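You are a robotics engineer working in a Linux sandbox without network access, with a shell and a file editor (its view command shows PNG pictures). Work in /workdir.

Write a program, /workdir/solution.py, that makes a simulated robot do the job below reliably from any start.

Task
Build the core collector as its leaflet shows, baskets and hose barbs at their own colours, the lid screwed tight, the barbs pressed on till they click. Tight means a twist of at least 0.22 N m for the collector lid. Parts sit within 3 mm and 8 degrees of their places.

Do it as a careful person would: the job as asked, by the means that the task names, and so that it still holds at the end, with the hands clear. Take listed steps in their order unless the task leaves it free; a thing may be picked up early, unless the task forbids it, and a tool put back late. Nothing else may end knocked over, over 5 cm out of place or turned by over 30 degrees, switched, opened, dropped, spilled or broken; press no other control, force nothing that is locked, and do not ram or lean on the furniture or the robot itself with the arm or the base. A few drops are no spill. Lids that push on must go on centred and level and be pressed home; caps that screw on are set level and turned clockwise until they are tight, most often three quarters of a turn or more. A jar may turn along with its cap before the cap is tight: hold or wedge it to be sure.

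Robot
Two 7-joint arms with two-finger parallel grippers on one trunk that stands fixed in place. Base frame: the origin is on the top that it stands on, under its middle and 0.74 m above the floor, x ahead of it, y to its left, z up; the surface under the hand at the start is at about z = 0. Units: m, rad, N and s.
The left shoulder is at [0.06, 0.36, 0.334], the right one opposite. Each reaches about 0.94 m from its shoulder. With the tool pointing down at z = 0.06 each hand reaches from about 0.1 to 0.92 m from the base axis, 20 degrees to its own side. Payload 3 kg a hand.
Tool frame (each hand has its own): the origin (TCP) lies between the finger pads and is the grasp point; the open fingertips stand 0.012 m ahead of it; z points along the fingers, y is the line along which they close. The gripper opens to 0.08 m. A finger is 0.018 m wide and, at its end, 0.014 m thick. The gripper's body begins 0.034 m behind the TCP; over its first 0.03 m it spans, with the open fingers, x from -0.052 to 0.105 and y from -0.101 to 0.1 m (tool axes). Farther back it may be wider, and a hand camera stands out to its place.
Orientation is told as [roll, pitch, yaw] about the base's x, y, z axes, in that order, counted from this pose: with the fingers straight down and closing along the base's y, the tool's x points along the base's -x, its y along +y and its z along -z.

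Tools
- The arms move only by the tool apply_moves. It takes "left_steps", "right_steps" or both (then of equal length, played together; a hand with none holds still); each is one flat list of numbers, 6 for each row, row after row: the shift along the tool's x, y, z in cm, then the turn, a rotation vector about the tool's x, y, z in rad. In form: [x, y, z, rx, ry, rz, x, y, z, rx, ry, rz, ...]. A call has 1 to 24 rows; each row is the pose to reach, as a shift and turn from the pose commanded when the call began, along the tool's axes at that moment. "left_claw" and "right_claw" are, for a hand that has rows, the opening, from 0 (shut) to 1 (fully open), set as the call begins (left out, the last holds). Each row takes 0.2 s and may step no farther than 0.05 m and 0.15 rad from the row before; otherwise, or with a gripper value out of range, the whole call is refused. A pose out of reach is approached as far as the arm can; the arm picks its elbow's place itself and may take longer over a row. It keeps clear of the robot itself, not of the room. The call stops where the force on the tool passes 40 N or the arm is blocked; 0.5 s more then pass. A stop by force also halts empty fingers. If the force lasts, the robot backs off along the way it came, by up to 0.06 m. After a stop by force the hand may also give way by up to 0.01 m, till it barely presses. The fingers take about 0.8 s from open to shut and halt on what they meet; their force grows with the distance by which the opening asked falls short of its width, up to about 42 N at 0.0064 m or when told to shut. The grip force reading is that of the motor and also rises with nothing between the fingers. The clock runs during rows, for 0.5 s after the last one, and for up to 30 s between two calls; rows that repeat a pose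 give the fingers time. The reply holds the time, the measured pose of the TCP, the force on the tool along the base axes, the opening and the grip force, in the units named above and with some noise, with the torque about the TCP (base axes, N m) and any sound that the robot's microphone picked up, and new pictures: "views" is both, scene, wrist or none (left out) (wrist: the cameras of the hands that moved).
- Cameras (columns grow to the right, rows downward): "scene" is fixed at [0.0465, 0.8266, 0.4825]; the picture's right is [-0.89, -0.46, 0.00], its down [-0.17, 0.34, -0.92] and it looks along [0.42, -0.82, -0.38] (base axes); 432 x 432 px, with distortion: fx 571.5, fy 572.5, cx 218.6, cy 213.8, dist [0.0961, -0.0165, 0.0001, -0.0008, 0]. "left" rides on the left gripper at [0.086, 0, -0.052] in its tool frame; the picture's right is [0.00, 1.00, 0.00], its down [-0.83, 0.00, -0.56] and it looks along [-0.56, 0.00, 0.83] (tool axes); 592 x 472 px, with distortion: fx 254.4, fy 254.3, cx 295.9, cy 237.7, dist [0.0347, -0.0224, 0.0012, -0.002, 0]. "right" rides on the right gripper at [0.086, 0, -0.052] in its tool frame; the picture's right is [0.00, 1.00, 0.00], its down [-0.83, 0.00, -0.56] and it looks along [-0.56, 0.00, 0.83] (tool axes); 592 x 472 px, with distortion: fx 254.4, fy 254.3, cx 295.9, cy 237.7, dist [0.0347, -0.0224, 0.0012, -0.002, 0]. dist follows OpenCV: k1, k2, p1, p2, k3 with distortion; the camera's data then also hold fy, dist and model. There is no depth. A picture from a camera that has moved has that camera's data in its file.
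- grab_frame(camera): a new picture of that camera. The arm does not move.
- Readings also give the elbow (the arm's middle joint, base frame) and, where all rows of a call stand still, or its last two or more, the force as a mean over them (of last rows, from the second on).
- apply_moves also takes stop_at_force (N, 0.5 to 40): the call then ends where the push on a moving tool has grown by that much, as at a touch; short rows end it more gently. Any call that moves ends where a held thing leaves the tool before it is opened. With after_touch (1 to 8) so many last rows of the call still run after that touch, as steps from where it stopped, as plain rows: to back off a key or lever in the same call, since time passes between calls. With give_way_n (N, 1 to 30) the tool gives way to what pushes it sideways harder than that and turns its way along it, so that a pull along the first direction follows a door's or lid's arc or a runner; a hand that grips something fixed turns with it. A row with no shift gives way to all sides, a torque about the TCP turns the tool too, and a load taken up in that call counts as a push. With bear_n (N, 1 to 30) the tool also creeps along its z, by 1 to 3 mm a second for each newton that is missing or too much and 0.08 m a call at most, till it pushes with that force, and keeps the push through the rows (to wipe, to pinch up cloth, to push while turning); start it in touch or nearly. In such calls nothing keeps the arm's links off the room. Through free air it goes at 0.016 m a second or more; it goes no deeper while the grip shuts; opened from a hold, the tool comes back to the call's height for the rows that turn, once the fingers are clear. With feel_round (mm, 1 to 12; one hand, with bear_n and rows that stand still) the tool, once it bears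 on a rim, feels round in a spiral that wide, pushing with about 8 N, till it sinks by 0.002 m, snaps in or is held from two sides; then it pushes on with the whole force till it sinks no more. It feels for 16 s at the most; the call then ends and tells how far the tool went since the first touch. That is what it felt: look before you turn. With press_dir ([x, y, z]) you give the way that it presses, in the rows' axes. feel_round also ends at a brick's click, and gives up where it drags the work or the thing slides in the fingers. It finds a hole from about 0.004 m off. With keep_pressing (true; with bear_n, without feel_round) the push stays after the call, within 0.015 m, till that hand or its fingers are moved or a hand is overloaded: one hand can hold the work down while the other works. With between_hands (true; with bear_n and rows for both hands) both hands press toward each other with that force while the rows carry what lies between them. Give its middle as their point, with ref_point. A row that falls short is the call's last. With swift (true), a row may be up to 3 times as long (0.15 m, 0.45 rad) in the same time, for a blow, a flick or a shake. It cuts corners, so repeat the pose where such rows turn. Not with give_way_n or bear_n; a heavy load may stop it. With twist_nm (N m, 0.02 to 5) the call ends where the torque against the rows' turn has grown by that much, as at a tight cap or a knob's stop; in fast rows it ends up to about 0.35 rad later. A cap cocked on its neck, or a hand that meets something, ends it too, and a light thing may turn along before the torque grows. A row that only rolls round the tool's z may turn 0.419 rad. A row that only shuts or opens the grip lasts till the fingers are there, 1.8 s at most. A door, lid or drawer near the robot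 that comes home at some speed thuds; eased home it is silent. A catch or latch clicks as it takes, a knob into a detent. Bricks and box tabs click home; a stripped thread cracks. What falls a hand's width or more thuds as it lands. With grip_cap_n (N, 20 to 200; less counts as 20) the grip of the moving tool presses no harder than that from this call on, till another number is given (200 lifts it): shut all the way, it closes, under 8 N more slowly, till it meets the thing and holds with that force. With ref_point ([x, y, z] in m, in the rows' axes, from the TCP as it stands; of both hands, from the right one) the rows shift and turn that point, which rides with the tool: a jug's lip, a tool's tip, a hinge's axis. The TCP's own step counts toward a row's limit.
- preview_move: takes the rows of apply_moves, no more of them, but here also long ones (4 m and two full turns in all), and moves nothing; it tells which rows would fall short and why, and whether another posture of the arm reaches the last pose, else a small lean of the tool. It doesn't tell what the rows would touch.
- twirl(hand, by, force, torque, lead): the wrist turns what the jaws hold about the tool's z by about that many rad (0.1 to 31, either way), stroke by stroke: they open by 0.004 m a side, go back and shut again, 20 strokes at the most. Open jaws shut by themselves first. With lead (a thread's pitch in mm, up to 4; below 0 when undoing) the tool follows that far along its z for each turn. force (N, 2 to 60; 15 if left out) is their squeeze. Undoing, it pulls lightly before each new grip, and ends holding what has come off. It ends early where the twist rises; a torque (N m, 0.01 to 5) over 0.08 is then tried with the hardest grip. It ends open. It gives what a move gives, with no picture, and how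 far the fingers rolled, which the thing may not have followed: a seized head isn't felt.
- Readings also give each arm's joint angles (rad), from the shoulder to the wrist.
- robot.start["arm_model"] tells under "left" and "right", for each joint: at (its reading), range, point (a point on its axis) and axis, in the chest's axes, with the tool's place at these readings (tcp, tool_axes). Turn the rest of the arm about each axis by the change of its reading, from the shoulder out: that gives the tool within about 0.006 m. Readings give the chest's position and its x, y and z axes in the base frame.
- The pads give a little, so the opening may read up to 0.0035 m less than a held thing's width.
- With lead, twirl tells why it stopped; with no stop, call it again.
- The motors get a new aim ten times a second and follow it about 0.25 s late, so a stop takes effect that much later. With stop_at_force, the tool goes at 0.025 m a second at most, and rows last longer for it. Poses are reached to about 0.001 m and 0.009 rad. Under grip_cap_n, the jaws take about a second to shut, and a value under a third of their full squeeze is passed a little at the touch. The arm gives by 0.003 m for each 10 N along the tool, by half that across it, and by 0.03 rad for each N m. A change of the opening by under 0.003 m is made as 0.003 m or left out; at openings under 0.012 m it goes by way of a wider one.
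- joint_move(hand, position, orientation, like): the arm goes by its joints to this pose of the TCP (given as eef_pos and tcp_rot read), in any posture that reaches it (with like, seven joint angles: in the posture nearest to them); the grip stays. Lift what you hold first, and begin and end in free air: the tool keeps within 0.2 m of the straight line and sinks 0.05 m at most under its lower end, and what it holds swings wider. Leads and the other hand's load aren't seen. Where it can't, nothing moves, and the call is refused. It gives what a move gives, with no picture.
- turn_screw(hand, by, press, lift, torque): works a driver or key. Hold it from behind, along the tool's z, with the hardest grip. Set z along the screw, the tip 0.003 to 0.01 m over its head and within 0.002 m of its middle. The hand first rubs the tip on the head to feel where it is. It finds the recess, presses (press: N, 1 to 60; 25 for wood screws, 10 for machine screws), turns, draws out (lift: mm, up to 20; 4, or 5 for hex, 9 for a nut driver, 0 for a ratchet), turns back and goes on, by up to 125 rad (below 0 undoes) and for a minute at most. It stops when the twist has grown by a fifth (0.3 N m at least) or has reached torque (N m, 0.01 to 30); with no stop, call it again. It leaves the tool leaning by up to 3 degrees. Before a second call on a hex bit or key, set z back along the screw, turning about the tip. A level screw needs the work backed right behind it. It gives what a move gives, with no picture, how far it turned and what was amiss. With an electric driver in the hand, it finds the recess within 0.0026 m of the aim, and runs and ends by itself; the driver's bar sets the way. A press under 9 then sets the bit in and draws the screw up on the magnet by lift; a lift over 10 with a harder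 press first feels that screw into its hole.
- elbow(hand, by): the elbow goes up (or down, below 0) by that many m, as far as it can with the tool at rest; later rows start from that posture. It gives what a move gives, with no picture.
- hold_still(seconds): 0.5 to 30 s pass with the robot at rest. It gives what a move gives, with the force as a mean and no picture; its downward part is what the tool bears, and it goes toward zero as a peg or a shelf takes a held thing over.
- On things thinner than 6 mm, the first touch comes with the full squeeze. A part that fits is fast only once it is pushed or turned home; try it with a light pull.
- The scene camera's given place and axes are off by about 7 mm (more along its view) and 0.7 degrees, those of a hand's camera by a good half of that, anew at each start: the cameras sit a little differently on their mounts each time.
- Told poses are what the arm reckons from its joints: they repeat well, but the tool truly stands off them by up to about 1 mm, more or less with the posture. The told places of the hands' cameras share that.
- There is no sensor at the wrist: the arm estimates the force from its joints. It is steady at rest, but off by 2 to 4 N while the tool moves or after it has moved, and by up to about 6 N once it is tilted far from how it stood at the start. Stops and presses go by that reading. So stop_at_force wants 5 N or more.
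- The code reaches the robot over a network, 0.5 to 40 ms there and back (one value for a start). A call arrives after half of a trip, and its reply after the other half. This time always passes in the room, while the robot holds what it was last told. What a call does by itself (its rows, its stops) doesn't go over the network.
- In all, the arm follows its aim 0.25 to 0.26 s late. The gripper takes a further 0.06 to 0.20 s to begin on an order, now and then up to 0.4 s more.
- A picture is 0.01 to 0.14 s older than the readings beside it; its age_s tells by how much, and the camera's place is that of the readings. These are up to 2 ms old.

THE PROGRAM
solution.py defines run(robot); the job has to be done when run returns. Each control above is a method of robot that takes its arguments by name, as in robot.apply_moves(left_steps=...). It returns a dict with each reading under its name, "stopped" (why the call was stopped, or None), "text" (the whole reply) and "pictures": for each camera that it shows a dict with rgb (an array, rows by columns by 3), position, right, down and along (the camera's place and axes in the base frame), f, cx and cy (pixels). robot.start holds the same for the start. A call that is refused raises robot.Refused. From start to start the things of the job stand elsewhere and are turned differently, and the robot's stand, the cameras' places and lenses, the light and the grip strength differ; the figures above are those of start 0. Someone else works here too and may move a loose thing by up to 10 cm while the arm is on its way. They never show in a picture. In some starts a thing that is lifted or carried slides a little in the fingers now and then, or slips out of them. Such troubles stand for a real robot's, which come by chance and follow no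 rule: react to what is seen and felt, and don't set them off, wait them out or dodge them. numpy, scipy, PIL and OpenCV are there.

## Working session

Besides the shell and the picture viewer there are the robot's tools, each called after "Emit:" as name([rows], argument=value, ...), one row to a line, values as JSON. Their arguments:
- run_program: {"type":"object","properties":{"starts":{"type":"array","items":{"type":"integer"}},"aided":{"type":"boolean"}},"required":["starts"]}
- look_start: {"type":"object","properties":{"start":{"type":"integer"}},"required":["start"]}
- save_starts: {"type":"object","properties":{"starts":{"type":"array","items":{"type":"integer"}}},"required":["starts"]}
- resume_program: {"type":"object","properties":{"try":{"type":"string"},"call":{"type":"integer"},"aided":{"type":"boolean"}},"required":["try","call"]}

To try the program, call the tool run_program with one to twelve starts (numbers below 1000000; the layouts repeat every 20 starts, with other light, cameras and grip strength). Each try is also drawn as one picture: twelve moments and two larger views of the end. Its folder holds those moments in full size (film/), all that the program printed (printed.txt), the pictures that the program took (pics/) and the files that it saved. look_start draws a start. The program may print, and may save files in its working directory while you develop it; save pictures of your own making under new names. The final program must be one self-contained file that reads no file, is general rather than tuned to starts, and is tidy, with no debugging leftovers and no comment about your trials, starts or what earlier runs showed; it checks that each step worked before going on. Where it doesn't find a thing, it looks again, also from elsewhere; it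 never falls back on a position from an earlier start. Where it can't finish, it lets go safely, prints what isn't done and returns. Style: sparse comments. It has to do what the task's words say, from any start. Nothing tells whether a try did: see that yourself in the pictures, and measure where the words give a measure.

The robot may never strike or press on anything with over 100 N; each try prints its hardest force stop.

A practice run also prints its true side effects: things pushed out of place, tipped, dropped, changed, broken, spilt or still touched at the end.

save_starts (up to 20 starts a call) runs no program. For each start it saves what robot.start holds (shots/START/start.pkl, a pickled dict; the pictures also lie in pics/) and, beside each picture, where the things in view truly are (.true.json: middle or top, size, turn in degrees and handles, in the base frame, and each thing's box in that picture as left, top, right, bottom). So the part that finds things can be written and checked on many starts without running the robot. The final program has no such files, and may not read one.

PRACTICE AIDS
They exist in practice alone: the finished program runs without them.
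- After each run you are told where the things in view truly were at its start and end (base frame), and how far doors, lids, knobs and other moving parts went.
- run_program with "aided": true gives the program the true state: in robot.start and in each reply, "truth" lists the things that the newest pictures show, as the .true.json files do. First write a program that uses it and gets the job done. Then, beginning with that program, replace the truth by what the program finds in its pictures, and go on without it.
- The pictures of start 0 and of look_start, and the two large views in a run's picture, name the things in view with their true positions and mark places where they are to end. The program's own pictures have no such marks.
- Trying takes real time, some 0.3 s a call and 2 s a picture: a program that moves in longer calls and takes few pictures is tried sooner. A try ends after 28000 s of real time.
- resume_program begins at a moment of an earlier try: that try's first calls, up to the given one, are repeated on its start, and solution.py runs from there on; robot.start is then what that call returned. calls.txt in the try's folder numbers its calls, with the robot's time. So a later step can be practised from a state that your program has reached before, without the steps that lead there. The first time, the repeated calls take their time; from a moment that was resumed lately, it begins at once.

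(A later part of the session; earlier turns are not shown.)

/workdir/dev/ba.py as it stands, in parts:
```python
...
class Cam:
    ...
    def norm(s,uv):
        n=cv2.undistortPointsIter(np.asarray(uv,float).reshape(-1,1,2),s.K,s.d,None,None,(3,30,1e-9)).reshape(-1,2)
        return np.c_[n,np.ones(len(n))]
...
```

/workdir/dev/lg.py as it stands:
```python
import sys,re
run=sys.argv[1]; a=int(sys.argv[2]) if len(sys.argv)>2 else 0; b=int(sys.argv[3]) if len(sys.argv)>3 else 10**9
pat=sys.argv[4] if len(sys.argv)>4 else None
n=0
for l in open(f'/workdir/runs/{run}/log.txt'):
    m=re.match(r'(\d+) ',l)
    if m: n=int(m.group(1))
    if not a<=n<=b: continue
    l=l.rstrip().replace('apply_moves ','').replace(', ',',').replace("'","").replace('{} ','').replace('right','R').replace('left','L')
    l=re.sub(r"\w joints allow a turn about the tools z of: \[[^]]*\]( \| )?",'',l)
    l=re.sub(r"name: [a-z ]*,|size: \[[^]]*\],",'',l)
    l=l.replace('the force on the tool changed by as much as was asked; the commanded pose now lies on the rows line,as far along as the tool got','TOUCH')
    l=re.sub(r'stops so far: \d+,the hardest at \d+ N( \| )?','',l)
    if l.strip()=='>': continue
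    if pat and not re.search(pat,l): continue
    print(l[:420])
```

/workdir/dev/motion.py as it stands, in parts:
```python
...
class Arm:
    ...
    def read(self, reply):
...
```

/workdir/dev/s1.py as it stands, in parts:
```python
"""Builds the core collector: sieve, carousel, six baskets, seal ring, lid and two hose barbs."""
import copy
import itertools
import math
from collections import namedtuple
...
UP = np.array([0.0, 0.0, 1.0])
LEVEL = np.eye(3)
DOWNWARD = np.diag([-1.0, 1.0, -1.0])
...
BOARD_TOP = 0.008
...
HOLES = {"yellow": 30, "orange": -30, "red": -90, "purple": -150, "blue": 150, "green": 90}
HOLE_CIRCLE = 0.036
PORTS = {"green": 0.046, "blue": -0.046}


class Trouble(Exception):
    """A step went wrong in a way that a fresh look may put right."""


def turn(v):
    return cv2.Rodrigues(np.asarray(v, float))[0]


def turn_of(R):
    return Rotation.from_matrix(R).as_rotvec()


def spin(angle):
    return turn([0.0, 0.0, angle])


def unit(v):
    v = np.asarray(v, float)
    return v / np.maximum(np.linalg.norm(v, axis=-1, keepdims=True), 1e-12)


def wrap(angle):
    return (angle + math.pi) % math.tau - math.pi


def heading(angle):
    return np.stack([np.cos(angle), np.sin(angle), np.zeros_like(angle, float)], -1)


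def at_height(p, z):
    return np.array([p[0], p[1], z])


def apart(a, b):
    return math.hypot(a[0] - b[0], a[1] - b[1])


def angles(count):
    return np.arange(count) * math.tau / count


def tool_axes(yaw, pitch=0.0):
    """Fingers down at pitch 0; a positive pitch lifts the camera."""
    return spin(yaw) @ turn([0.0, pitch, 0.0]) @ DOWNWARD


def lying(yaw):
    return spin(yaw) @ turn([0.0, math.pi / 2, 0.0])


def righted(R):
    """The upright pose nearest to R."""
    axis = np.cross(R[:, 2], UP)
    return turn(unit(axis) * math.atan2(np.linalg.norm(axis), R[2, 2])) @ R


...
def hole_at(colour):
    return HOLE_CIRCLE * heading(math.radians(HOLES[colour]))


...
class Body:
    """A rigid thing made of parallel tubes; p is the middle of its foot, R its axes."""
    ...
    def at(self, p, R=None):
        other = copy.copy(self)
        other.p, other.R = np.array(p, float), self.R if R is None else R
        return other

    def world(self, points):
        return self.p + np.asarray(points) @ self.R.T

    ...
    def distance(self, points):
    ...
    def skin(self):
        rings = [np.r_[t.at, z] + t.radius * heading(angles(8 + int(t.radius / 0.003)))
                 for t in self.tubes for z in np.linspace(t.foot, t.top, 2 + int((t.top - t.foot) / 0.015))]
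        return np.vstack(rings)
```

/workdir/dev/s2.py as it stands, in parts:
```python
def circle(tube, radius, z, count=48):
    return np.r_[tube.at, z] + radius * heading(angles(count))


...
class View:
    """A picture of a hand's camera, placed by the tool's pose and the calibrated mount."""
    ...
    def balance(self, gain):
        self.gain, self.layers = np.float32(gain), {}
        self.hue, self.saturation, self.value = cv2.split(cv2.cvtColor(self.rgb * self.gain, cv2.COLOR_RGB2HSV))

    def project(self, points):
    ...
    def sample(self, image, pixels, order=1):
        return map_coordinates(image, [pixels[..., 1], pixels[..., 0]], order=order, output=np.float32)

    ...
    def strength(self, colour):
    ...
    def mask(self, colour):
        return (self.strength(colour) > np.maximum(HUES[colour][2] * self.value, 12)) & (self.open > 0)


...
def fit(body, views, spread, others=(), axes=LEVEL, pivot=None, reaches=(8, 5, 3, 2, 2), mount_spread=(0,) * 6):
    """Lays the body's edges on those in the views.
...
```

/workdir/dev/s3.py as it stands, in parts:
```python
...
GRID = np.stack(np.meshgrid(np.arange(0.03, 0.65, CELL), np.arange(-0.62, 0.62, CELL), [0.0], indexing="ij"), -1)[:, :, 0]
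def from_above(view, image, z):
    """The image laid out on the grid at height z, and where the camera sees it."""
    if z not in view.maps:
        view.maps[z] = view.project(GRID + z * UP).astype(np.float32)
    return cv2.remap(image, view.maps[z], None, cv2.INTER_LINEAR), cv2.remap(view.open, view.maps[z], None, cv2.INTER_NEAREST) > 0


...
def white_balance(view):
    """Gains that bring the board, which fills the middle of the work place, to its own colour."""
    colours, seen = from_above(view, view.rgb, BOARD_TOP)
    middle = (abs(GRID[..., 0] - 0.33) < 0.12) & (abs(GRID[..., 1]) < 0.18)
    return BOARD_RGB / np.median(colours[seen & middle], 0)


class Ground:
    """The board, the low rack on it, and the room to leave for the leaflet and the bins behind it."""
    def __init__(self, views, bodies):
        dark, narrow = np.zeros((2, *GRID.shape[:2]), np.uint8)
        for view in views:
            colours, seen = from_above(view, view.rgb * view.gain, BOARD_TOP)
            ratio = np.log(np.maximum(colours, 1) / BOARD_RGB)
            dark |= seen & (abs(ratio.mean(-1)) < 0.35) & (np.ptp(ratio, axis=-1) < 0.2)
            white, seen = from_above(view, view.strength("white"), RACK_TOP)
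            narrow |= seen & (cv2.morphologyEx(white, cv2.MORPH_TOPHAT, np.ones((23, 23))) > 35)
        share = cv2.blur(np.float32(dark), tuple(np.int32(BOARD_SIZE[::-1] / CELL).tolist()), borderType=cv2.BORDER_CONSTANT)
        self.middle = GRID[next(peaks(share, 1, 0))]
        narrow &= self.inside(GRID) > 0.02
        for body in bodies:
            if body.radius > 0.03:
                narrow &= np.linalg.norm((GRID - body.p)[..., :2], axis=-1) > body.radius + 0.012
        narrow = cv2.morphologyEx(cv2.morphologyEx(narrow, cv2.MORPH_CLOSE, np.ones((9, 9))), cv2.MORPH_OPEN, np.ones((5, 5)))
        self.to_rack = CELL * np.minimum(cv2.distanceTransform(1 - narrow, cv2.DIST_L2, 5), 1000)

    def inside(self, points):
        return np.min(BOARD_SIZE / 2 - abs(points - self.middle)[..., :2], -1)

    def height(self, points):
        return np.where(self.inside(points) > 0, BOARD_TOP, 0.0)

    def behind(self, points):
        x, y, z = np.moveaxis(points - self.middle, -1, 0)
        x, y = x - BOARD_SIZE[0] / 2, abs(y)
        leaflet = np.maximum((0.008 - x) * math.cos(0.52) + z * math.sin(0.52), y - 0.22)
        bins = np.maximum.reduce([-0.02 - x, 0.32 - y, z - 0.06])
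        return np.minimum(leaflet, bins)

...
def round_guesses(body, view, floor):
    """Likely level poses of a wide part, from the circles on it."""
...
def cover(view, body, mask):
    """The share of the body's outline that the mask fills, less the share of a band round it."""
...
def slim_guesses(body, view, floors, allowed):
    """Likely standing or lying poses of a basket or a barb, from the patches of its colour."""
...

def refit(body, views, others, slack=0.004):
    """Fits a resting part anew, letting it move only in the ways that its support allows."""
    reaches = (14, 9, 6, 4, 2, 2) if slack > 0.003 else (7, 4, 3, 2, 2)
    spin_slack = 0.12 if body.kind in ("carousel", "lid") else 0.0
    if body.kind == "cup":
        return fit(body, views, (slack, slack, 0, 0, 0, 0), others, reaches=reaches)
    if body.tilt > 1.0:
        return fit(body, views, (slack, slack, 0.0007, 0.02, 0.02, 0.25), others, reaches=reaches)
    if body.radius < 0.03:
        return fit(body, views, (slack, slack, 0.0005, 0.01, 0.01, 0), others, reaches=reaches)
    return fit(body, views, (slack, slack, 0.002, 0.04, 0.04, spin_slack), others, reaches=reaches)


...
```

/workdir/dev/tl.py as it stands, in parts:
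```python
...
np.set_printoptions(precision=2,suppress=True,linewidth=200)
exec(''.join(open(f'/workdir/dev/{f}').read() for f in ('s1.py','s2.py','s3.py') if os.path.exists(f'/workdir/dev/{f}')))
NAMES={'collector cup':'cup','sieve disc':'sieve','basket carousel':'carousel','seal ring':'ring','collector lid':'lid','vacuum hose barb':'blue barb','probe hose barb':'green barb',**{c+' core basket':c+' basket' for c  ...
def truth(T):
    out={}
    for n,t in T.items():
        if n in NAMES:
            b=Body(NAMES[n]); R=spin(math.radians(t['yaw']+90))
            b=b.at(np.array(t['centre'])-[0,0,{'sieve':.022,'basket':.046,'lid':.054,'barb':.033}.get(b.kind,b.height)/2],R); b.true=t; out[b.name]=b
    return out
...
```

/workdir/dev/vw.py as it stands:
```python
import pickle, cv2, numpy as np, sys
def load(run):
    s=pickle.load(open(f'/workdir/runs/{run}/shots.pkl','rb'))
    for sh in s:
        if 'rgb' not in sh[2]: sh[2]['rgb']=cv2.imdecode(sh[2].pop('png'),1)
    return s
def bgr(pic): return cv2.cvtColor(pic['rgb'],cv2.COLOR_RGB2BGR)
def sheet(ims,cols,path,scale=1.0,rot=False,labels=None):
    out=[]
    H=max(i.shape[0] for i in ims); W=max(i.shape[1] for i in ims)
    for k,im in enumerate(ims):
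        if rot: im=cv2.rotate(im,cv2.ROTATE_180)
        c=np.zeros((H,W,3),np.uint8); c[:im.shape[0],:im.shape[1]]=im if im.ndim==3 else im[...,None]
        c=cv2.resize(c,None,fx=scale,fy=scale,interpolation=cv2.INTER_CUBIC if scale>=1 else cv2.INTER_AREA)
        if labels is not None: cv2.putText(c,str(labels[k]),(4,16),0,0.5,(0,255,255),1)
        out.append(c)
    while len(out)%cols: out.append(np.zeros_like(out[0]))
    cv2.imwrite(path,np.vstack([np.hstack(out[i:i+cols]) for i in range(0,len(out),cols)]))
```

View /workdir/v/a.png

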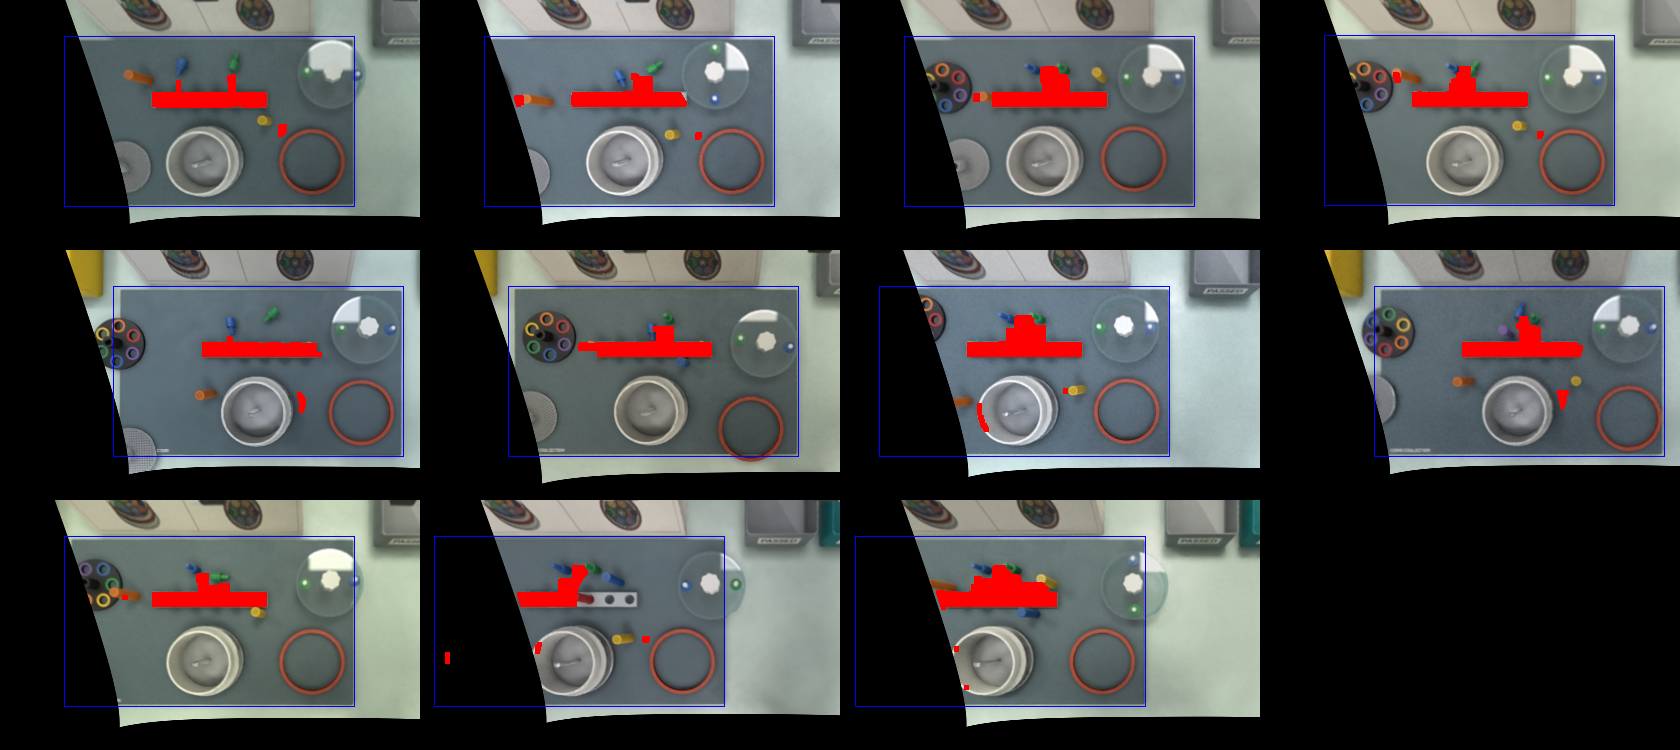

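```bash
cd /workdir/dev; python3 - <<'E'
s=open('s3.py').read()
s=s[:s.index('def refit(body, views')]
s=s.replace("""            narrow |= seen & (cv2.morphologyEx(white, cv2.MORPH_TOPHAT, np.ones((23, 23))) > 35)
""","""            narrow |= seen & (white > 125) & (cv2.morphologyEx(white, cv2.MORPH_TOPHAT, np.ones((23, 23))) > 35)
""")
s=s.replace("""        narrow = cv2.morphologyEx(cv2.morphologyEx(narrow, cv2.MORPH_CLOSE, np.ones((9, 9))), cv2.MORPH_OPEN, np.ones((5, 5)))
""","""        narrow = cv2.morphologyEx(narrow, cv2.MORPH_CLOSE, np.ones((13, 13)))
        narrow = cv2.morphologyEx(narrow, cv2.MORPH_OPEN, np.ones((8, 8)))
""")
s+='''class World:
    """Where the parts are, and which of them are built in."""

    def __init__(self):
        self.bodies, self.built, self.ground = {}, [], None

    def __getitem__(self, name):
        return self.bodies[name]

    def others(self, name):
        return [body for body in self.bodies.values() if body.name != name]

    def update(self, body):
        """Notes a part's pose; what is built together moves together."""
        whole = ["cup"] + self.built
        if body.name in ("cup", "lid") and body.name in whole and body.name in self.bodies:
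            shift = at_height(body.p - self[body.name].p, 0.0)
            self.bodies.update({name: self[name].at(self[name].p + shift) for name in whole})
        self.bodies[body.name] = body

    def seat(self, name):
        part = Body(name)
        p, R = self["cup"].p, LEVEL
        if part.kind == "basket":
            p = self["carousel"].world(hole_at(part.colour))
        elif part.kind == "barb":
            p = self["lid"].world([0.0, PORTS[part.colour], 0.0])
        return part.at(at_height(p, KINDS[part.kind].seat), R)

    def floors(self):
        decks = [self[name].p[2] + self[name].tubes[0].top for name in ["cup"] + self.built if name in DECKS]
        return 0.0, BOARD_TOP, decks[-1]

    def floor(self, body):
        if body.radius < 0.03 and apart(body.middle, self["cup"].p) < 0.056:
            return self.floors()[-1]
        return float(self.ground.height(body.middle)) if self.ground else BOARD_TOP

    def at_rest(self, body):
        if body.tilt < 0.8:
            return body.at(at_height(body.middle, self.floor(body)), righted(body.R))
        R = lying(math.atan2(body.R[1, 2], body.R[0, 2]))
        return body.at(at_height(body.middle, self.floor(body) + body.radius) - R[:, 2] * body.height / 2, R)

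    def fit_at_rest(self, body, views, slack):
        yaw_slack = 0.25 if body.tilt > 0.8 else 0.12 if body.kind in KEYED else 0.0
        return fit(body, views, (slack, slack, 0, 0, 0, yaw_slack), self.others(body.name), reaches=WIDE_REACH)

    def refit(self, body, views, slack=0.005):
        """Fits a loose part as resting flat, unless the views show that it leans."""
        if body.kind == "cup":
            return self.fit_at_rest(body, views, slack)
        lean = 0.08 if body.radius > 0.03 else 0.15
        yaw_slack = 0.25 if body.tilt > 0.8 else 0.12 if body.kind in KEYED else 0.0
        free = fit(body, views, (slack, slack, 0.003, lean, lean, yaw_slack), self.others(body.name), reaches=WIDE_REACH)
        flat = max((self.fit_at_rest(self.at_rest(b), views, slack) for b in (body, free.body)), key=lambda f: f.support)
        return flat if flat.support > free.support - 0.1 else free

    def clashes(self, body):
        if body.radius < 0.03:
            core, gap = body.world(np.outer([0.25, 0.5, 0.75], UP) * body.height), 0.002
        else:
            core, gap = body.world(body.skin()), -0.005
        return any(other.distance(core).min() < gap for other in self.others(body.name))

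    def plausible(self, body, floor):
        return (abs(floor - self.floor(body)) < 0.001 and self.ground.inside(body.middle) > -0.2
                and self.ground.behind(body.middle) > 0 and not self.clashes(body))

    def score(self, found, views):
        body = found.body
        score = found.support * min(1.0, found.seen * len(views) / 0.4)
        if body.radius < 0.03:
            score = (score + max(cover(view, body, view.mask(body.colour)) for view in views)) / 2
        elif body.kind == "sieve":
            face = body.world(circle(body.tubes[0], 0.035, 0.003))
            score *= max(np.median(view.sample(view.value, view.project(face))) for view in views) > 85
        return 0.0 if self.clashes(body) else score

    def search(self, name, views, hints=()):
        """The best fit of the named part anywhere in the views, with its score."""
        part = Body(name)
        fits = [self.refit(hint, views, 0.008) for hint in hints]
        for view in views:
            if part.radius > 0.03:
                fits += [self.refit(guess, views) for guess in round_guesses(part, view, BOARD_TOP)]
            else:
                fits += [self.fit_at_rest(guess, views, 0.005)
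                         for guess in slim_guesses(part, view, self.floors(), self.plausible)]
        return max(((self.score(f, views), f.body) for f in fits), key=lambda s: s[0], default=(0.0, part))
'''
open('s3.py','w').write(s)
s=open('s1.py').read()
s=s.replace('''PORTS = {"green": 0.046, "blue": -0.046}
''','''PORTS = {"green": 0.046, "blue": -0.046}
STEPS = ["sieve", "carousel"] + [f"{c} basket" for c in HOLES] + ["ring", "lid"] + [f"{c} barb" for c in PORTS]
SEARCH_ORDER = ["carousel", "sieve", "lid", "ring"] + [name for name in STEPS if " " in name]
DECKS = ("cup", "sieve", "carousel", "lid")
KEYED = ("carousel", "lid")
WIDE_REACH = (14, 9, 6, 4, 2, 2)

# Heights of a part's foot where it is home and where it first meets the collector; how far over its foot it is
# gripped; its width in the grip; the openings to take it and to let it go.
Kind = namedtuple("Kind", "seat entry hold width take release")
KINDS = {"sieve": Kind(0.020, 0.068, 0.0195, 0.0215, (0.040,), 0.032),
         "carousel": Kind(0.042, 0.068, 0.0205, 0.0215, (0.040,), 0.032),
         "basket": Kind(0.024, 0.047, 0.0450, 0.0165, (0.030, 0.023), 0.0215),
         "ring": Kind(0.038, 0.054, 0.0160, 0.0044, (0.020,), 0.012),
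         "lid": Kind(0.051, 0.054, 0.0505, 0.0325, (0.048,), 0.044),
         "barb": Kind(0.083, 0.092, 0.0170, 0.0165, (0.030, 0.023), 0.026)}
''')
open('s1.py','w').write(s)
E
cat > t5.py <<'E'
from tl import *
ims=[]
for k in (0,2,3,4,8,10,11,13,15,17,18):
    s=load(f'005_start{k}'); T=truth(s[-1][4]); ML,MR=pickle.load(open(f'/workdir/v/m{k}.pkl','rb'))
    V=[view(x,ML if x[1]=='left' else MR) for x in s[:2]]
    for v in V: v.balance(white_balance(v))
    line=f'{k}: '; R=V[0]
    t0=time.time(); W=World()
    for n in ['cup']+SEARCH_ORDER:
        if n in('carousel','yellow basket'): W.ground=G=Ground(V,W.bodies.values())
        sc,b=W.search(n,V)
        if sc==0: line+=f'{n} NONE! '; continue
        W.update(b); tc=np.array(T[n].true['centre']); e=np.linalg.norm((b.middle-tc)[:2])*1e3
        dt=math.degrees(b.tilt)-T[n].true['tilt']
        line+=f'{n[0]}{n.split()[-1][2]} {e:.0f}/{dt:.0f}/{sc*100:.0f}'+('!!! ' if e>4 or abs(dt)>10 else ' ')
    print(line,f't{time.time()-t0:.1f}')
    c,seen=from_above(R,R.rgb,.017); c=c.astype(np.uint8)[...,::-1].copy(); c[G.to_rack==0,2]=255; c[G.to_rack==0,0]=0; ims.append(c[80:250,160:460])
sheet(ims,4,'/workdir/v/a.png',rot=True)
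E
python3 t5.py
```

```text
0: cp 0/0/95 cr 1/-0/100 se 0/0/90 ld 1/0/72 rn 0/0/99 ys 0/0/97 os 1/0/95 rs 0/0/82 ps 0/0/82 bs 0/0/80 gs 0/0/76 gr 0/0/83 br 0/0/83  t7.7
2: cp 0/0/95 cr 1/-1/100 se 0/0/99 ld 0/0/83 rn 1/0/98 ys 0/0/96 os 0/0/94 rs 0/0/81 ps 0/0/82 bs 0/0/75 gs 0/0/76 gr 1/0/80 br 1/0/82  t7.7
3: cp 0/0/97 cr 0/0/100 se 0/0/100 ld 1/0/68 rn 0/0/99 ys 0/0/96 os 0/0/81 rs 0/0/81 ps 0/0/82 bs 0/0/80 gs 1/0/85 gr 0/0/85 br 1/0/77  t7.9
4: cp 0/0/97 cr 1/1/95 se 0/0/100 ld 1/0/71 rn 1/0/100 ys 0/0/97 os 2/0/91 rs 1/0/82 ps 1/0/88 bs 1/0/81 gs 1/0/82 gr 0/0/84 br 1/0/81  t8.3
8: cp 1/0/92 cr 0/0/97 se 0/1/99 ld 2/0/91 rn 2/0/100 ys 0/0/78 os 0/0/95 rs 1/0/82 ps 1/0/78 bs 1/0/72 gs 1/0/77 gr 1/0/78 br 0/0/76  t8.5
10: cp 0/0/94 cr 1/0/89 se 0/0/90 ld 1/0/86 rn 1/0/99 ys 0/0/85 os 1/0/81 rs 0/0/81 ps 1/0/80 bs 1/0/84 gs 1/0/75 gr 1/0/78 br 1/0/84  t8.7
11: cp 1/0/92 cr 1/0/92 se 0/0/100 ld 0/0/87 rn 1/0/91 ys 1/0/95 os 2/0/76 rs 1/0/81 ps 2/0/80 bs 1/0/76 gs 2/0/74 gr 1/0/76 br 2/0/80  t8.2
13: cp 1/0/90 cr 1/0/96 se 0/2/82 ld 1/0/75 rn 1/0/100 ys 1/0/94 os 0/0/95 rs 1/0/79 ps 0/0/94 bs 1/0/67 gs 1/0/78 gr 0/0/87 br 2/0/77  t8.6
15: cp 0/0/96 cr 0/0/96 se 0/0/97 ld 0/0/80 rn 0/0/100 ys 0/0/96 os 0/0/93 rs 0/0/82 ps 1/0/86 bs 1/0/81 gs 1/0/81 gr 1/0/80 br 0/0/75  t8.8
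17: cp 0/0/93 cr 0/0/99 se 154/-6/92!!! ld 0/0/92 rn 0/0/93 ys 0/0/97 os 0/0/94 rs 0/0/85 ps 0/0/83 bs 1/0/78 gs 1/0/80 gr 1/0/82 br 1/0/79  t8.4
18: cp 0/0/95 cr 0/0/96 se 0/0/100 ld 0/0/76 rn 0/0/98 ys 0/0/94 os 0/0/85 rs 0/0/93 ps 1/0/81 bs 1/0/80 gs 1/0/68 gr 0/0/74 br 0/0/79  t8.4
```

View /workdir/v/a.png

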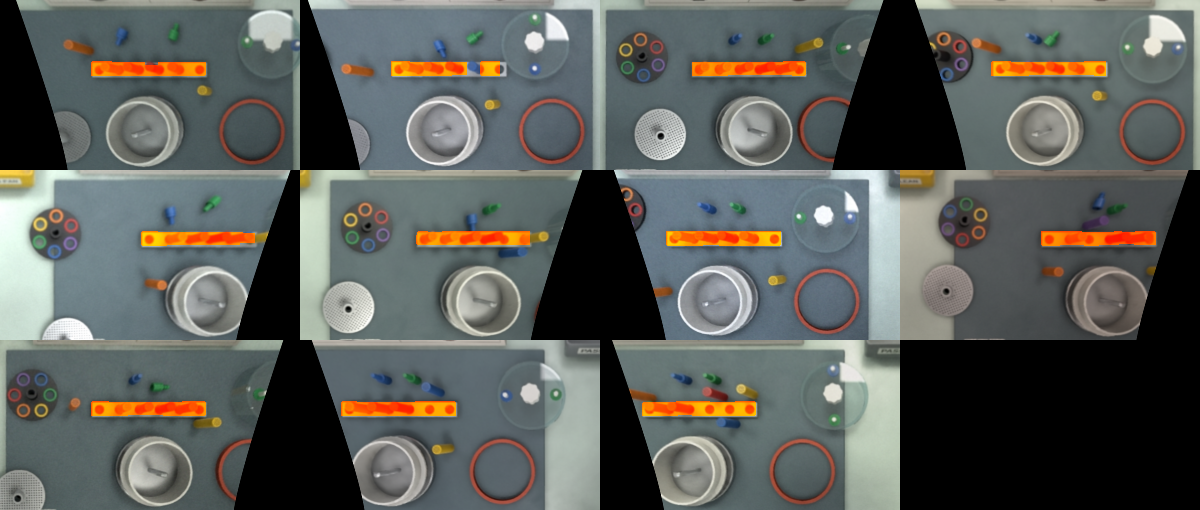

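```bash
cd /workdir/dev; python3 - <<'E'
s=open('s3.py').read()
s=s.replace("""            face = body.world(circle(body.tubes[0], 0.035, 0.003))
            score *= max(np.median(view.sample(view.value, view.project(face))) for view in views) > 85
""","""            face = body.world(np.vstack([circle(body.tubes[0], radius, 0.003) for radius in (0.02, 0.035)]))
            score *= max(np.median(view.sample(view.strength("white"), view.project(face))) for view in views) > 85
""")
open('s3.py','w').write(s)
E
python3 t5.py | grep -E '^(17|13|8)|!'
cat > s4.py <<'E'


def dot(a, b):
    return np.sum(a * b, -1, keepdims=True)


class Arm:
    def __init__(self, robot, side):
        self.robot, self.side = robot, side
        self.sign = 1 if side == "left" else -1
        self.shoulder = np.array(robot.start["chest position"]) + [0.06, 0.36 * self.sign, 0.0]
        self.mount, self.gain = np.zeros(6), np.ones(3)
        self.held, self.parked, self.heard = None, False, ""
        self.read(robot.start)

    def read(self, reply):
        self.p = np.array(reply[self.side + "_eef_pos"], float)
        self.R = Rotation.from_euler("xyz", reply[self.side + "_tcp_rot"]).as_matrix() @ DOWNWARD
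        self.force = np.array(reply[self.side + "_ft_force"], float)
        self.width = reply[self.side + "_width"]
        self.stopped = reply["stopped"]
        self.short = "out of reach" in reply["text"]
        self.heard += " ".join(line for line in reply["text"].splitlines() if "heard" in line)

    def bearing(self, p):
        return math.atan2(p[1] - self.shoulder[1], p[0] - self.shoulder[0])

    def easy_yaw(self, p):
        """The yaw at which the last joint stands in the middle of its range."""
        return self.bearing(p) - self.sign * 0.785

    def yaw_at(self, p, R):
        return self.easy_yaw(p) + wrap(math.atan2(-R[0, 1], R[1, 1]) - self.easy_yaw(p))

    def posture(self, p, R):
        """The wrist's place with the elbow up, and how awkward the pose is (infinite: out of reach)."""
        z = R[:, 2]
        flange = p - 0.207 * z - self.shoulder
        out = forearm = unit(at_height(flange, 0.0))
        for _ in range(4):
            side = forearm + 0.6 * out
            side = unit(side - (side @ z) * z)
            wrist = flange - 0.088 * side
            span = np.linalg.norm(wrist)
            corner = math.acos(min(1.0, (span ** 2 + 0.3928 ** 2 - 0.3266 ** 2) / (2 * span * 0.3928)))
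            slope = math.asin(wrist[2] / span) - corner - 0.2116
            forearm = math.cos(slope) * unit(at_height(wrist, 0.0)) + math.sin(slope) * UP
        bend = math.atan2(forearm @ side, forearm @ z)
        roll = abs(wrap(math.atan2(np.cross(side, R[:, 0]) @ z, -side @ R[:, 0]) + self.sign * 0.785))
        roll = max(roll, abs(self.yaw_at(p, R) - self.easy_yaw(p)))
        if not (0.235 < span < 0.705 and bend > -0.25 and roll < 2.55):
            return wrist + self.shoulder, math.inf
        excess = (0.30 - span) / 0.04, (span - 0.66) / 0.03, (0.3 - bend) / 0.3, (roll - 1.8) / 0.4
        return wrist + self.shoulder, sum(max(e, 0.0) ** 2 for e in excess)

    def call(self, poses, opening=None, **options):
        """Rows count from the measured pose, which makes up for the arm's small lasting errors."""
        rows = [float(v) for p, R in poses for v in (*(100 * (p - self.p) @ self.R), *turn_of(self.R.T @ R))]
        if opening is not None:
            options[self.side + "_claw"] = min(1.0, opening / 0.08)
        reply = self.robot.apply_moves(**{self.side + "_steps": rows}, **options)
        self.read(reply)
        if self.held and self.width < 0.5 * KINDS[self.held.kind].width:
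            self.held = None
            raise Trouble("the part has slipped out")
        return reply

    def path(self, p, R, step, swing):
        twist = self.yaw_at(p, R) - self.yaw_at(self.p, self.R)
        lean = turn_of(self.R.T @ spin(-twist) @ R)
        count = math.ceil(max(np.linalg.norm(p - self.p) / step, (abs(twist) + np.linalg.norm(lean)) / swing, 1))
        return [(self.p + (p - self.p) * t, spin(twist * t) @ self.R @ turn(lean * t)) for t in np.arange(1, count + 1) / count]

    def attempt(self, p, R=None, step=0.035, swing=0.13, rest=0, **options):
        """Moves straight to the pose; False where something stopped it."""
        R = self.R if R is None else R
        while True:
            poses = self.path(np.array(p, float), R, step, swing)
            self.call((poses + poses[-1:] * rest)[:24], **options)
            if self.short:
                raise Trouble("a pose is out of reach")
            if self.stopped or len(poses) <= 24:
                return not self.stopped

    def move(self, p, R=None, **options):
        if not self.attempt(p, R, **options):
            raise Trouble(f"a move was stopped: {self.stopped}")

    def rise(self, z, step=0.02):
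        if self.p[2] < z - 0.002:
            self.move(at_height(self.p, z), step=step)

    def sink(self, p, R=None, step=0.0015, force=7.0):
        """Goes down gently till it is there or meets something; gives the height still missing."""
        while True:
            before = self.p[2]
            if self.attempt(p, R, step=step, stop_at_force=force) or before - self.p[2] < 0.003:
                return self.p[2] - p[2]

    def grip(self, opening):
        self.call([(self.p, self.R)] * 2, opening)

    def look(self):
        picture = self.call([(self.p, self.R)], views="wrist")["pictures"][self.side]
        return View(picture, self.p, self.R, self.width, self.mount, self.gain)

    def hold(self, body):
        self.held = body.at((body.p - self.p) @ self.R, self.R.T @ body.R)

    def carried(self):
        return self.held.at(self.p + self.R @ self.held.p, self.R @ self.held.R)

    def pose_for(self, goal):
        """The tool pose that brings the held part to the goal."""
        R = goal.R @ self.held.R.T
        return goal.p - R @ self.held.p, R

    def park(self):
        if not self.parked:
            self.rise(0.3, 0.035)
            self.move([0.44, self.sign * 0.42, 0.32], tool_axes(0.2 * self.sign), step=0.045)
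            self.move([0.33, self.sign * 0.70, 0.32], tool_axes(0.9 * self.sign), step=0.045)
            self.parked = True

    def unpark(self):
        if self.parked:
            self.move([0.44, self.sign * 0.42, 0.32], tool_axes(0.2 * self.sign), step=0.045)
            self.parked = False


@functools.lru_cache
def hand_points(opening):
    """Points on the fingers and the body of the hand, in the tool frame."""
    sections = [(z, 0.0, 0.0145) for z in (0.012, 0.005, -0.002, -0.009)] + [(-0.019, 0.008, 0.022), (-0.029, 0.012, 0.028)]
    points = [(x, side * (opening / 2 + y), z) for z, near, far in sections for y in np.linspace(near, far, 4)
              for x in np.linspace(-0.009, 0.009, 4) for side in (-1, 1)]
    for z, back in ((-0.034, -0.044), (-0.048, -0.052), (-0.07, -0.052), (-0.1, -0.052)):
        points += [(x, y, z) for x in np.linspace(back, 0.105, 12) for y in np.linspace(-0.101, 0.101, 15)
                   if z == -0.034 or x in (back, 0.105) or abs(y) == 0.101]
    return np.vstack([points] + [0.06 * heading(angles(8)) + z * UP for z in (-0.13, -0.17, -0.21)])


# The tool's pose in the frame of the part that it grips.
Grasp = namedtuple("Grasp", "p R opening cost")
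Plan = namedtuple("Plan", "cost arm grasp goal")


def grasps_on(body):
    kind = KINDS[body.kind]
    if body.tilt > 0.8:
        point = np.array([0.0, 0.0, 0.023 if body.kind == "basket" else 0.009])
        axes = [lying(0).T @ tool_axes(yaw, pitch) for yaw in (0, math.pi) for pitch in (0, -0.25, 0.25)]
        down = (lying(math.atan2(body.R[1, 2], body.R[0, 2])).T @ body.R).T
        return [Grasp(point - down @ [0.0055 + 0.007 * abs(R[2, 2]), 0, 0], down @ R, opening, 6 * abs(R[2, 2]) + i)
                for R in axes for i, opening in enumerate(kind.take)]
    grasps = []
    for yaw in np.radians([72, 108, -72, -108]) if body.kind == "lid" else angles(24):
        point = 0.0622 * heading(yaw + math.pi / 2) if body.kind == "ring" else np.zeros(3)
        for side, pitch in itertools.product((0, math.pi) if body.kind == "ring" else (0,), PITCHES[body.kind]):
            grasps += [Grasp(point + (kind.hold + 0.007 * abs(pitch)) * UP, tool_axes(yaw + side, pitch), opening,
                             (pitch / 0.15) ** 2 + i) for i, opening in enumerate(kind.take)]
    return grasps


def steep_grasps(body):
    """A lying part taken from over its top end, so that tipping the hand stands it up."""
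    R = lying(0).T @ tool_axes(0.0, STEEP)
    corner = np.array([body.radius - 0.0012, 0.0, 0.036 if body.kind == "basket" else 0.0105])
    down = (lying(math.atan2(body.R[1, 2], body.R[0, 2])).T @ body.R).T
    return [Grasp(down @ (corner - R @ [-0.009, 0.0, 0.012]), down @ R, KINDS[body.kind].take[0], 0.0)]


class Planner:
    """Chooses arm, grasp and goal by the arm's posture and the room round the hand."""

    def __init__(self, world, arms):
        self.world, self.arms = world, arms

    def room(self, points, name):
        gaps = [self.world.ground.distance(points).min()]
        for body in self.world.others(name):
            near = points[np.abs(points - body.middle).max(1) < body.radius + body.height / 2 + 0.02]
            if len(near):
                gaps.append(body.distance(near).min())
        return min(gaps + [0.02])

    def cost(self, arm, body, grasp, opening):
        p, R = body.world(grasp.p), body.R @ grasp.R
        wrist, strain = arm.posture(p, R)
        if strain == math.inf:
            return strain
        points = np.vstack([p + hand_points(opening) @ R.T, wrist - 0.075 * UP])
        room = self.room(points, body.name)
        if room < 0.0006 or (points[:, 2] - self.world.ground.height(points)).min() < 0.0003:
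            return math.inf
        return strain + 0.006 / room

    def best_goal(self, arm, grasp, goals, start, bound=math.inf):
        """Goals are pairs of a posed part and a cost; start is the tool's yaw before."""
        ranked = []
        for goal, cost in goals:
            p, R = goal.world(grasp.p), goal.R @ grasp.R
            ranked.append((cost + 0.25 * abs(arm.yaw_at(p, R) - start), goal))
        best = Plan(bound, arm, grasp, None)
        for cost, goal in sorted(ranked, key=lambda r: r[0]):
            if cost < best.cost:
                cost += self.cost(arm, goal, grasp, KINDS[goal.kind].release)
                if cost < best.cost:
                    best = Plan(cost, arm, grasp, goal)
        return best

    def plan(self, body, grasps, goals):
        picks = [(grasp.cost + arm.parked + self.cost(arm, body, grasp, grasp.opening), arm, grasp)
                 for arm in self.arms for grasp in grasps]
        best = Plan(math.inf, None, None, None)
        for cost, arm, grasp in sorted(picks, key=lambda r: r[0])[:max(10, 600 // len(goals))]:
            if cost < best.cost:
                start = arm.yaw_at(body.world(grasp.p), body.R @ grasp.R)
                found = self.best_goal(arm, grasp, goals, start, best.cost - cost)
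                if found.goal:
                    best = found._replace(cost=cost + found.cost)
        return best

    def seats(self, name):
        seat = self.world.seat(name)
        if seat.kind == "carousel":
            return [(seat, 0.0)]
        if seat.kind == "lid":
            return [(seat.at(seat.p, spin(LID_START + a)), 3 * abs(wrap(a))) for a in angles(12)]
        lifts = {"basket": (0.0, 0.005, 0.011), "ring": (0.017,)}.get(seat.kind, (0.0,))
        return [(seat.at(seat.p + lift * UP, spin(yaw)), 150 * (lift - lifts[0])) for lift in lifts for yaw in angles(24)]

    def free_spots(self, body, count):
        """Open places on the board, the roomiest first."""
        ground = self.world.ground
        spots = GRID[::15, ::15].reshape(-1, 3) + 0.014 * UP
        gaps = np.minimum.reduce([ground.distance(spots), ground.inside(spots) + (0.025 if body.radius < 0.03 else 0.02)]
                                 + [other.distance(spots) for other in self.world.others(body.name)])
        order = np.argsort(-gaps)[:count]
        return [at_height(spots[i], BOARD_TOP) for i in order if gaps[i] > body.radius + 0.015 and ground.inside(spots[i]) > 0.025]

    def standing_goals(self, body, lean=0.0):
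        goals = []
        for spot, yaw in itertools.product(self.free_spots(body, 25), angles(8)):
            R = spin(yaw) @ turn([0.0, lean, 0.0])
            goals.append((body.at(spot + body.radius * math.sin(abs(lean)) * UP, R), 3 * apart(spot, body.p)))
        return goals

    def lying_goals(self, body):
        """Places to lay a slim part where a steep grasp is easy."""
        goals = []
        for spot, arm in itertools.product(self.free_spots(body, 40), self.arms):
            R = lying(arm.bearing(spot))
            goal = body.at(spot + body.radius * UP - R[:, 2] * body.height / 2, R)
            grasp = steep_grasps(goal)[0]
            goals.append((goal, self.cost(arm, goal, grasp, grasp.opening) + 3 * apart(spot, body.p)))
        return sorted(goals, key=lambda g: g[1])[:16]
E
python3 - <<'E'
s=open('/workdir/dev/s1.py').read()
s=s.replace("import copy\n","import copy\nimport functools\n")
s=s.replace('''         "barb": Kind(0.083, 0.092, 0.0170, 0.0165, (0.030, 0.023), 0.026)}
''','''         "barb": Kind(0.083, 0.092, 0.0170, 0.0165, (0.030, 0.023), 0.026)}
PITCHES = {kind: (0.0,) if kind == "lid" else (0.0, -0.17, 0.17, -0.34, 0.34) for kind in KINDS}
STEEP = math.radians(52)
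LID_START = math.radians(186)
''')
open('/workdir/dev/s1.py','w').write(s)
t=open('/workdir/dev/tl.py').read()
t=t.replace("('s1.py','s2.py','s3.py')","('s1.py','s2.py','s3.py','s4.py')")
open('/workdir/dev/tl.py','w').write(t)
E
cat > t6.py <<'E'
from tl import *
class Rb: pass
def world_of(k):
    s=load(f'005_start{k}'); ML,MR=pickle.load(open(f'/workdir/v/m{k}.pkl','rb'))
    V=[view(x,ML if x[1]=='left' else MR) for x in s[:2]]
    for v in V: v.balance(white_balance(v))
    W=World()
    for n in ['cup']+SEARCH_ORDER:
        if n in('carousel','yellow basket'): W.ground=Ground(V,W.bodies.values())
        W.update(W.search(n,V)[1])
    return W
def desc(b,pl):
    if pl.goal is None: return 'NONE'
    a=pl.arm; g=pl.grasp; o=''
    for x,op in ((b,g.opening),(pl.goal,KINDS[b.kind].release)):
        p,R=x.world(g.p),x.R@g.R
        o+=f' ({p[0]*100:.0f},{p[1]*100:.0f},{p[2]*1e3:.0f}) y{math.degrees(a.yaw_at(p,R)-a.bearing(p)):.0f} l{math.degrees(math.asin(R[2,0])):.0f} r{P.room(p+hand_points(op)@R.T,b.name)*1e3:.1f} s{a.posture(p,R)[1]:.1f}'
    return f'{a.side[0]} c{pl.cost:.1f} o{g.opening*1e3:.0f}'+o
for k in map(int,sys.argv[1:]):
    f=f'/workdir/v/w{k}.pkl'
    W=world_of(k)
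    rb=Rb(); rb.start=pickle.load(open(f'/workdir/shots/{k}/start.pkl','rb')); arms=[Arm(rb,'left'),Arm(rb,'right')]; arms[0].parked=True
    P=Planner(W,arms); print('start',k)
    def do(n,gr,goals,tag=''):
        t=time.time(); b=W[n]; pl=P.plan(b,gr,goals); print(' ',n,tag,desc(b,pl),f't{time.time()-t:.1f}')
        if pl.goal:
            for a in arms: a.parked=a is not pl.arm
        return pl
    for n in STEPS:
        if W[n].tilt>.8:
            lean=math.radians(13)
            pl=do(n,steep_grasps(W[n]),P.standing_goals(W[n],lean),'direct')
            if not pl.goal or pl.cost>6:
                pl=do(n,grasps_on(W[n]),P.lying_goals(W[n]),'lay'); W.update(pl.goal)
                pl=do(n,steep_grasps(W[n]),P.standing_goals(W[n],lean),'stand')
            W.update(W.at_rest(pl.goal))
        pl=do(n,grasps_on(W[n]),P.seats(n))
        b=W.seat(n); W.bodies[n]=b.at(b.p-(.005*UP if n=='lid' else 0)); W.built.append(n)
E
python3 t6.py 0 17
```

```text
8: cp 1/0/92 cr 0/0/97 se 0/1/99 ld 2/0/91 rn 2/0/100 ys 0/0/78 os 0/0/95 rs 1/0/82 ps 1/0/78 bs 1/0/72 gs 1/0/77 gr 1/0/78 br 0/0/76  t9.2
13: cp 1/0/90 cr 1/0/96 se 0/2/82 ld 1/0/75 rn 1/0/100 ys 1/0/94 os 0/0/95 rs 1/0/79 ps 0/0/94 bs 1/0/67 gs 1/0/78 gr 0/0/87 br 2/0/77  t9.4
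17: cp 0/0/93 cr 0/0/99 se 4/-6/74!!! ld 0/0/92 rn 0/0/93 ys 0/0/97 os 0/0/94 rs 0/0/85 ps 0/0/83 bs 1/0/78 gs 1/0/80 gr 1/0/82 br 1/0/79  t8.6
start 0
  sieve  r c1.6 o40 (25,18,28) y110 l0 r18.0 s0.0 (27,0,40) y120 l0 r5.5 s0.1 t0.4
  carousel  r c2.3 o40 (42,30,30) y-43 l2 r20.0 s1.3 (27,0,62) y-60 l0 r10.4 s0.0 t0.1
  yellow basket  r c2.0 o30 (35,-11,53) y-11 l0 r20.0 s0.2 (30,2,74) y-27 l0 r8.7 s0.0 t0.8
  orange basket  r c1.9 o30 (43,13,53) y52 l0 r17.3 s0.0 (30,-2,74) y65 l0 r8.4 s0.0 t0.8
  red basket  r c1.9 o30 (39,-2,53) y14 l0 r17.0 s0.0 (27,-4,74) y3 l0 r8.4 s0.0 t0.7
  purple basket  r c2.1 o30 (39,2,53) y11 l0 r17.3 s0.0 (24,-2,74) y-47 l0 r8.1 s0.0 t0.7
  blue basket  r c1.8 o30 (39,-6,53) y78 l0 r20.0 s0.0 (24,2,74) y55 l0 r8.4 s0.0 t0.8
  green basket  r c2.5 o30 (39,6,53) y8 l0 r17.3 s0.0 (27,4,69) y-2 l0 r2.8 s0.0 t0.9
  ring  l c2.4 o20 (23,-26,24) y44 l0 r20.0 s0.0 (24,-5,71) y37 l0 r5.4 s0.0 t0.6
  lid  l c2.9 o48 (43,-24,58) y-18 l-0 r20.0 s0.0 (27,0,101) y-156 l0 r19.8 s0.1 t0.0
  green barb direct NONE t0.0
  green barb lay l c4.0 o30 (46,-5,24) y30 l14 r9.3 s0.0 (32,19,24) y0 l14 r20.0 s0.0 t0.1
  green barb stand l c1.1 o30 (33,19,24) y0 l52 r8.8 s0.0 (33,19,26) y-13 l-25 r20.0 s0.0 t0.0
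  green barb  r c2.1 o30 (33,19,25) y-4 l0 r20.0 s0.0 (27,5,100) y-3 l0 r7.3 s0.0 t0.6
  blue barb direct NONE t0.0
  blue barb lay r c11.7 o30 (46,5,24) y-67 l14 r0.8 s0.2 (29,22,24) y82 l14 r20.0 s0.0 t0.0
  blue barb stand l c1.8 o30 (30,22,24) y0 l52 r20.0 s0.0 (33,19,26) y-13 l-25 r20.0 s0.0 t0.0
  blue barb  r c2.2 o30 (33,19,25) y-4 l0 r20.0 s0.0 (27,-5,100) y4 l0 r7.3 s0.1 t0.7
start 17
  sieve  r c4.3 o40 (27,42,21) y0 l-10 r20.0 s1.4 (27,10,41) y-50 l-10 r6.8 s0.1 t0.1
  carousel  l c3.7 o40 (42,38,30) y24 l10 r18.6 s0.0 (27,10,64) y-24 l10 r10.9 s0.1 t0.1
  yellow basket  l c3.1 o30 (31,0,53) y-50 l0 r16.5 s0.0 (30,12,74) y-75 l0 r8.4 s1.2 t1.0
  orange basket  r c2.8 o30 (36,25,53) y56 l0 r20.0 s0.0 (30,8,74) y59 l0 r8.4 s0.0 t0.7
  red basket  r c1.8 o30 (39,8,53) y7 l0 r16.9 s0.0 (27,6,74) y-4 l0 r8.4 s0.0 t0.7
  purple basket  r c2.0 o30 (39,12,53) y5 l0 r17.3 s0.0 (24,8,74) y-53 l0 r8.1 s0.0 t0.7
  blue basket  r c1.8 o30 (42,2,53) y59 l0 r20.0 s0.0 (24,12,74) y51 l0 r8.4 s0.0 t0.8
  green basket  r c2.5 o30 (39,16,53) y2 l0 r17.3 s0.0 (27,14,69) y-7 l0 r2.8 s0.0 t0.9
  ring  r c2.6 o20 (31,-6,24) y85 l0 r6.1 s0.5 (30,15,71) y85 l0 r5.4 s0.0 t0.7
  lid  r c0.7 o48 (41,-17,58) y45 l0 r20.0 s0.1 (27,10,102) y13 l0 r19.8 s0.0 t0.0
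  green barb  r c1.6 o30 (45,7,25) y-48 l0 r11.1 s0.0 (27,15,100) y-22 l0 r7.3 s0.0 t0.4
  blue barb  r c1.4 o30 (45,13,25) y-36 l0 r12.7 s0.0 (27,5,100) y-18 l0 r7.3 s0.0 t0.4
```

```bash
cd /workdir/dev; python3 lg.py 010_start3 0 999 '# lid|torque' | sed 's/\[0.2[0-9]* *-\?0.0[0-9]* *0.[01][0-9]*\]//; s/cup \[[^]]*\]/cup/' | cut -c1-190; python3 lg.py 008_start3 0 999 'twirl' | cut -c1-400; grep -A1 twirl ../runs/008_start3/log.txt | grep '>' | cut -c1-500
```

```text
   # lid [0.268,-0.004,0.088] -21.0 0 cup -89.0 hand 158.4 [ 0.2677 -0.0039  0.1079] 0.034 F [-0.8  0.7 -2.2] M [0.01 0.07 0.16]
   # lid [0.268,-0.004,0.088] -21.0 0 cup -89.0 hand 158.3 [ 0.2676 -0.0039  0.1079] 0.034 F [-0.9  0.7 -2.2] M [0.02 0.06 0.17]
   # lid [0.268,-0.003,0.078] -21.0 0 cup -89.0 hand 158.3 [ 0.2677 -0.0033  0.0975] 0.034 F [ 1.   0.7 -2.7] M [-0.05 -0.42  0.05]
   # lid [0.268,-0.003,0.076] -165.0 0 cup -89.0 hand 14.8 [ 0.2672 -0.0031  0.0962] 0.034 F [-4.9  2.9 -9.4] M [ 0.09 -0.29  0.02]
   # lid [0.268,-0.003,0.076] -165.0 0 cup -89.0 hand 158.8 [ 0.2678 -0.0029  0.0995] 0.0441 F [-1.3 -0.1 -0.6] M [-0.04 -0.15  0.05]
   # lid [0.268,-0.003,0.075] 51.0 0 cup -89.0 hand 14.6 [ 0.2669 -0.003   0.0983] 0.0331 F [-4.4  2.4 -0.6] M [ 0.05 -0.26  0.15]
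   # lid [0.268,-0.003,0.075] 51.0 0 cup -89.0 hand 158.7 [ 0.2677 -0.003   0.0981] 0.0441 F [-2.1 -0.2  0.6] M [-0.02 -0.21  0.18]
   # lid [0.268,-0.003,0.074] -94.0 0 cup -89.0 hand 14.5 [ 0.2674 -0.003   0.0968] 0.0315 F [0.2 0.4 0.7] M [0.11 0.01 0.1 ]
   # lid [0.268,-0.003,0.074] -94.0 0 cup -89.0 hand 158.8 [ 0.2675 -0.0026  0.0968] 0.0435 F [-0.9  0.7 -0.5] M [-0.05 -0.03  0.17]
      > stopped in row 24 (R hand): the torque grew by the amount asked; the commanded pose is now the measured one
   # lid [0.268,-0.003,0.073] 150.0 0 cup -93.0 hand 37.5 [ 0.2671 -0.0027  0.0959] 0.0312 F [-2.2  1.9 -1. ] M [ 0.04  0.38 -0.01]
   # lid [0.268,-0.003,0.073] 149.0 0 cup -93.0 hand 36.5 [ 0.2671 -0.0027  0.0959] 0.0312 F [ 2.2  2.2 -1.1] M [-0.21  0.19  0.01]
   # lid [0.268,-0.003,0.073] 148.0 0 cup -93.0 hand 35.0 [ 0.2671 -0.0027  0.0959] 0.0312 F [-1.4 -2.5  3.5] M [ 0.3  -0.06  0.93]
   # lid [0.267,-0.003,0.073] 146.0 0 cup -94.0 hand 32.7 [ 0.2669 -0.0028  0.0958] 0.0312 F [-0.5  0.4 -0.8] M [-0.56  0.08  0.65]
   # lid [0.268,-0.004,0.073] 144.0 0 cup -96.0 hand 29.9 [ 0.2677 -0.0032  0.0957] 0.0312 F [ 1.3  1.8 -0.7] M [-0.21 -0.12  0.63]
   # lid [0.268,-0.004,0.073] 143.0 0 cup -97.0 hand 28.3 [ 0.2673 -0.0035  0.0957] 0.0312 F [ 0.3 -1.2  0.9] M [-0.38 -0.14  0.66]
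   # lid [0.267,-0.003,0.073] 141.0 0 cup -99.0 hand 25.7 [ 0.2668 -0.0028  0.0958] 0.0314 F [-3.1  2.9  1.2] M [-0.35 -0.16  0.28]
   # lid [0.267,-0.003,0.073] 139.0 0 cup -101.0 hand 23.2 [ 0.2669 -0.003   0.0957] 0.0315 F [-3.2 -4.8  3.1] M [ 0.71 -0.17  0.76]
   # lid [0.267,-0.003,0.073] 138.0 0 cup -102.0 hand 21.3 [ 0.2671 -0.003   0.0957] 0.0315 F [-2.6  1.  -0.2] M [ 0.01 -0.28  0.82]
   # lid [0.267,-0.004,0.073] 136.0 0 cup -104.0 hand 19.2 [ 0.2675 -0.0033  0.0956] 0.0317 F [-3.6 -3.9  1.6] M [-0.35 -0.16  0.78]
   # lid [0.267,-0.004,0.073] 134.0 0 cup -106.0 hand 16.3 [ 0.2676 -0.0033  0.0956] 0.0319 F [0.5 1.3 0.2] M [ 0.01 -0.12  0.76]
   # lid [0.267,-0.004,0.073] 134.0 0 cup -106.0 hand 15.3 [ 0.2679 -0.0025  0.0955] 0.0439 F [-1.   0.   0.5] M [-0.01 -0.11  0.17]
33 t261.5 twirl R rows0 {hand: R,by: 12.0,force: 20,torque: 0.3,lead: 2.0} p[0.2666,-0.0041,0.0948] r[-0.002,0.002,0.751] F[0.5,-0.7,-0.5] M[0.15,0.05,0.06] w0.0519 g0.1 q[-0.8,-0.4,2.0,2.6,0.9,0.5,-0.3]
34 picture 17 R twirled
      > stops so far: 1, the hardest at 40 N | fingers rolled: 11.257 | strokes: 6 | stopped: the twist at the wrist rose to the torque asked for
```

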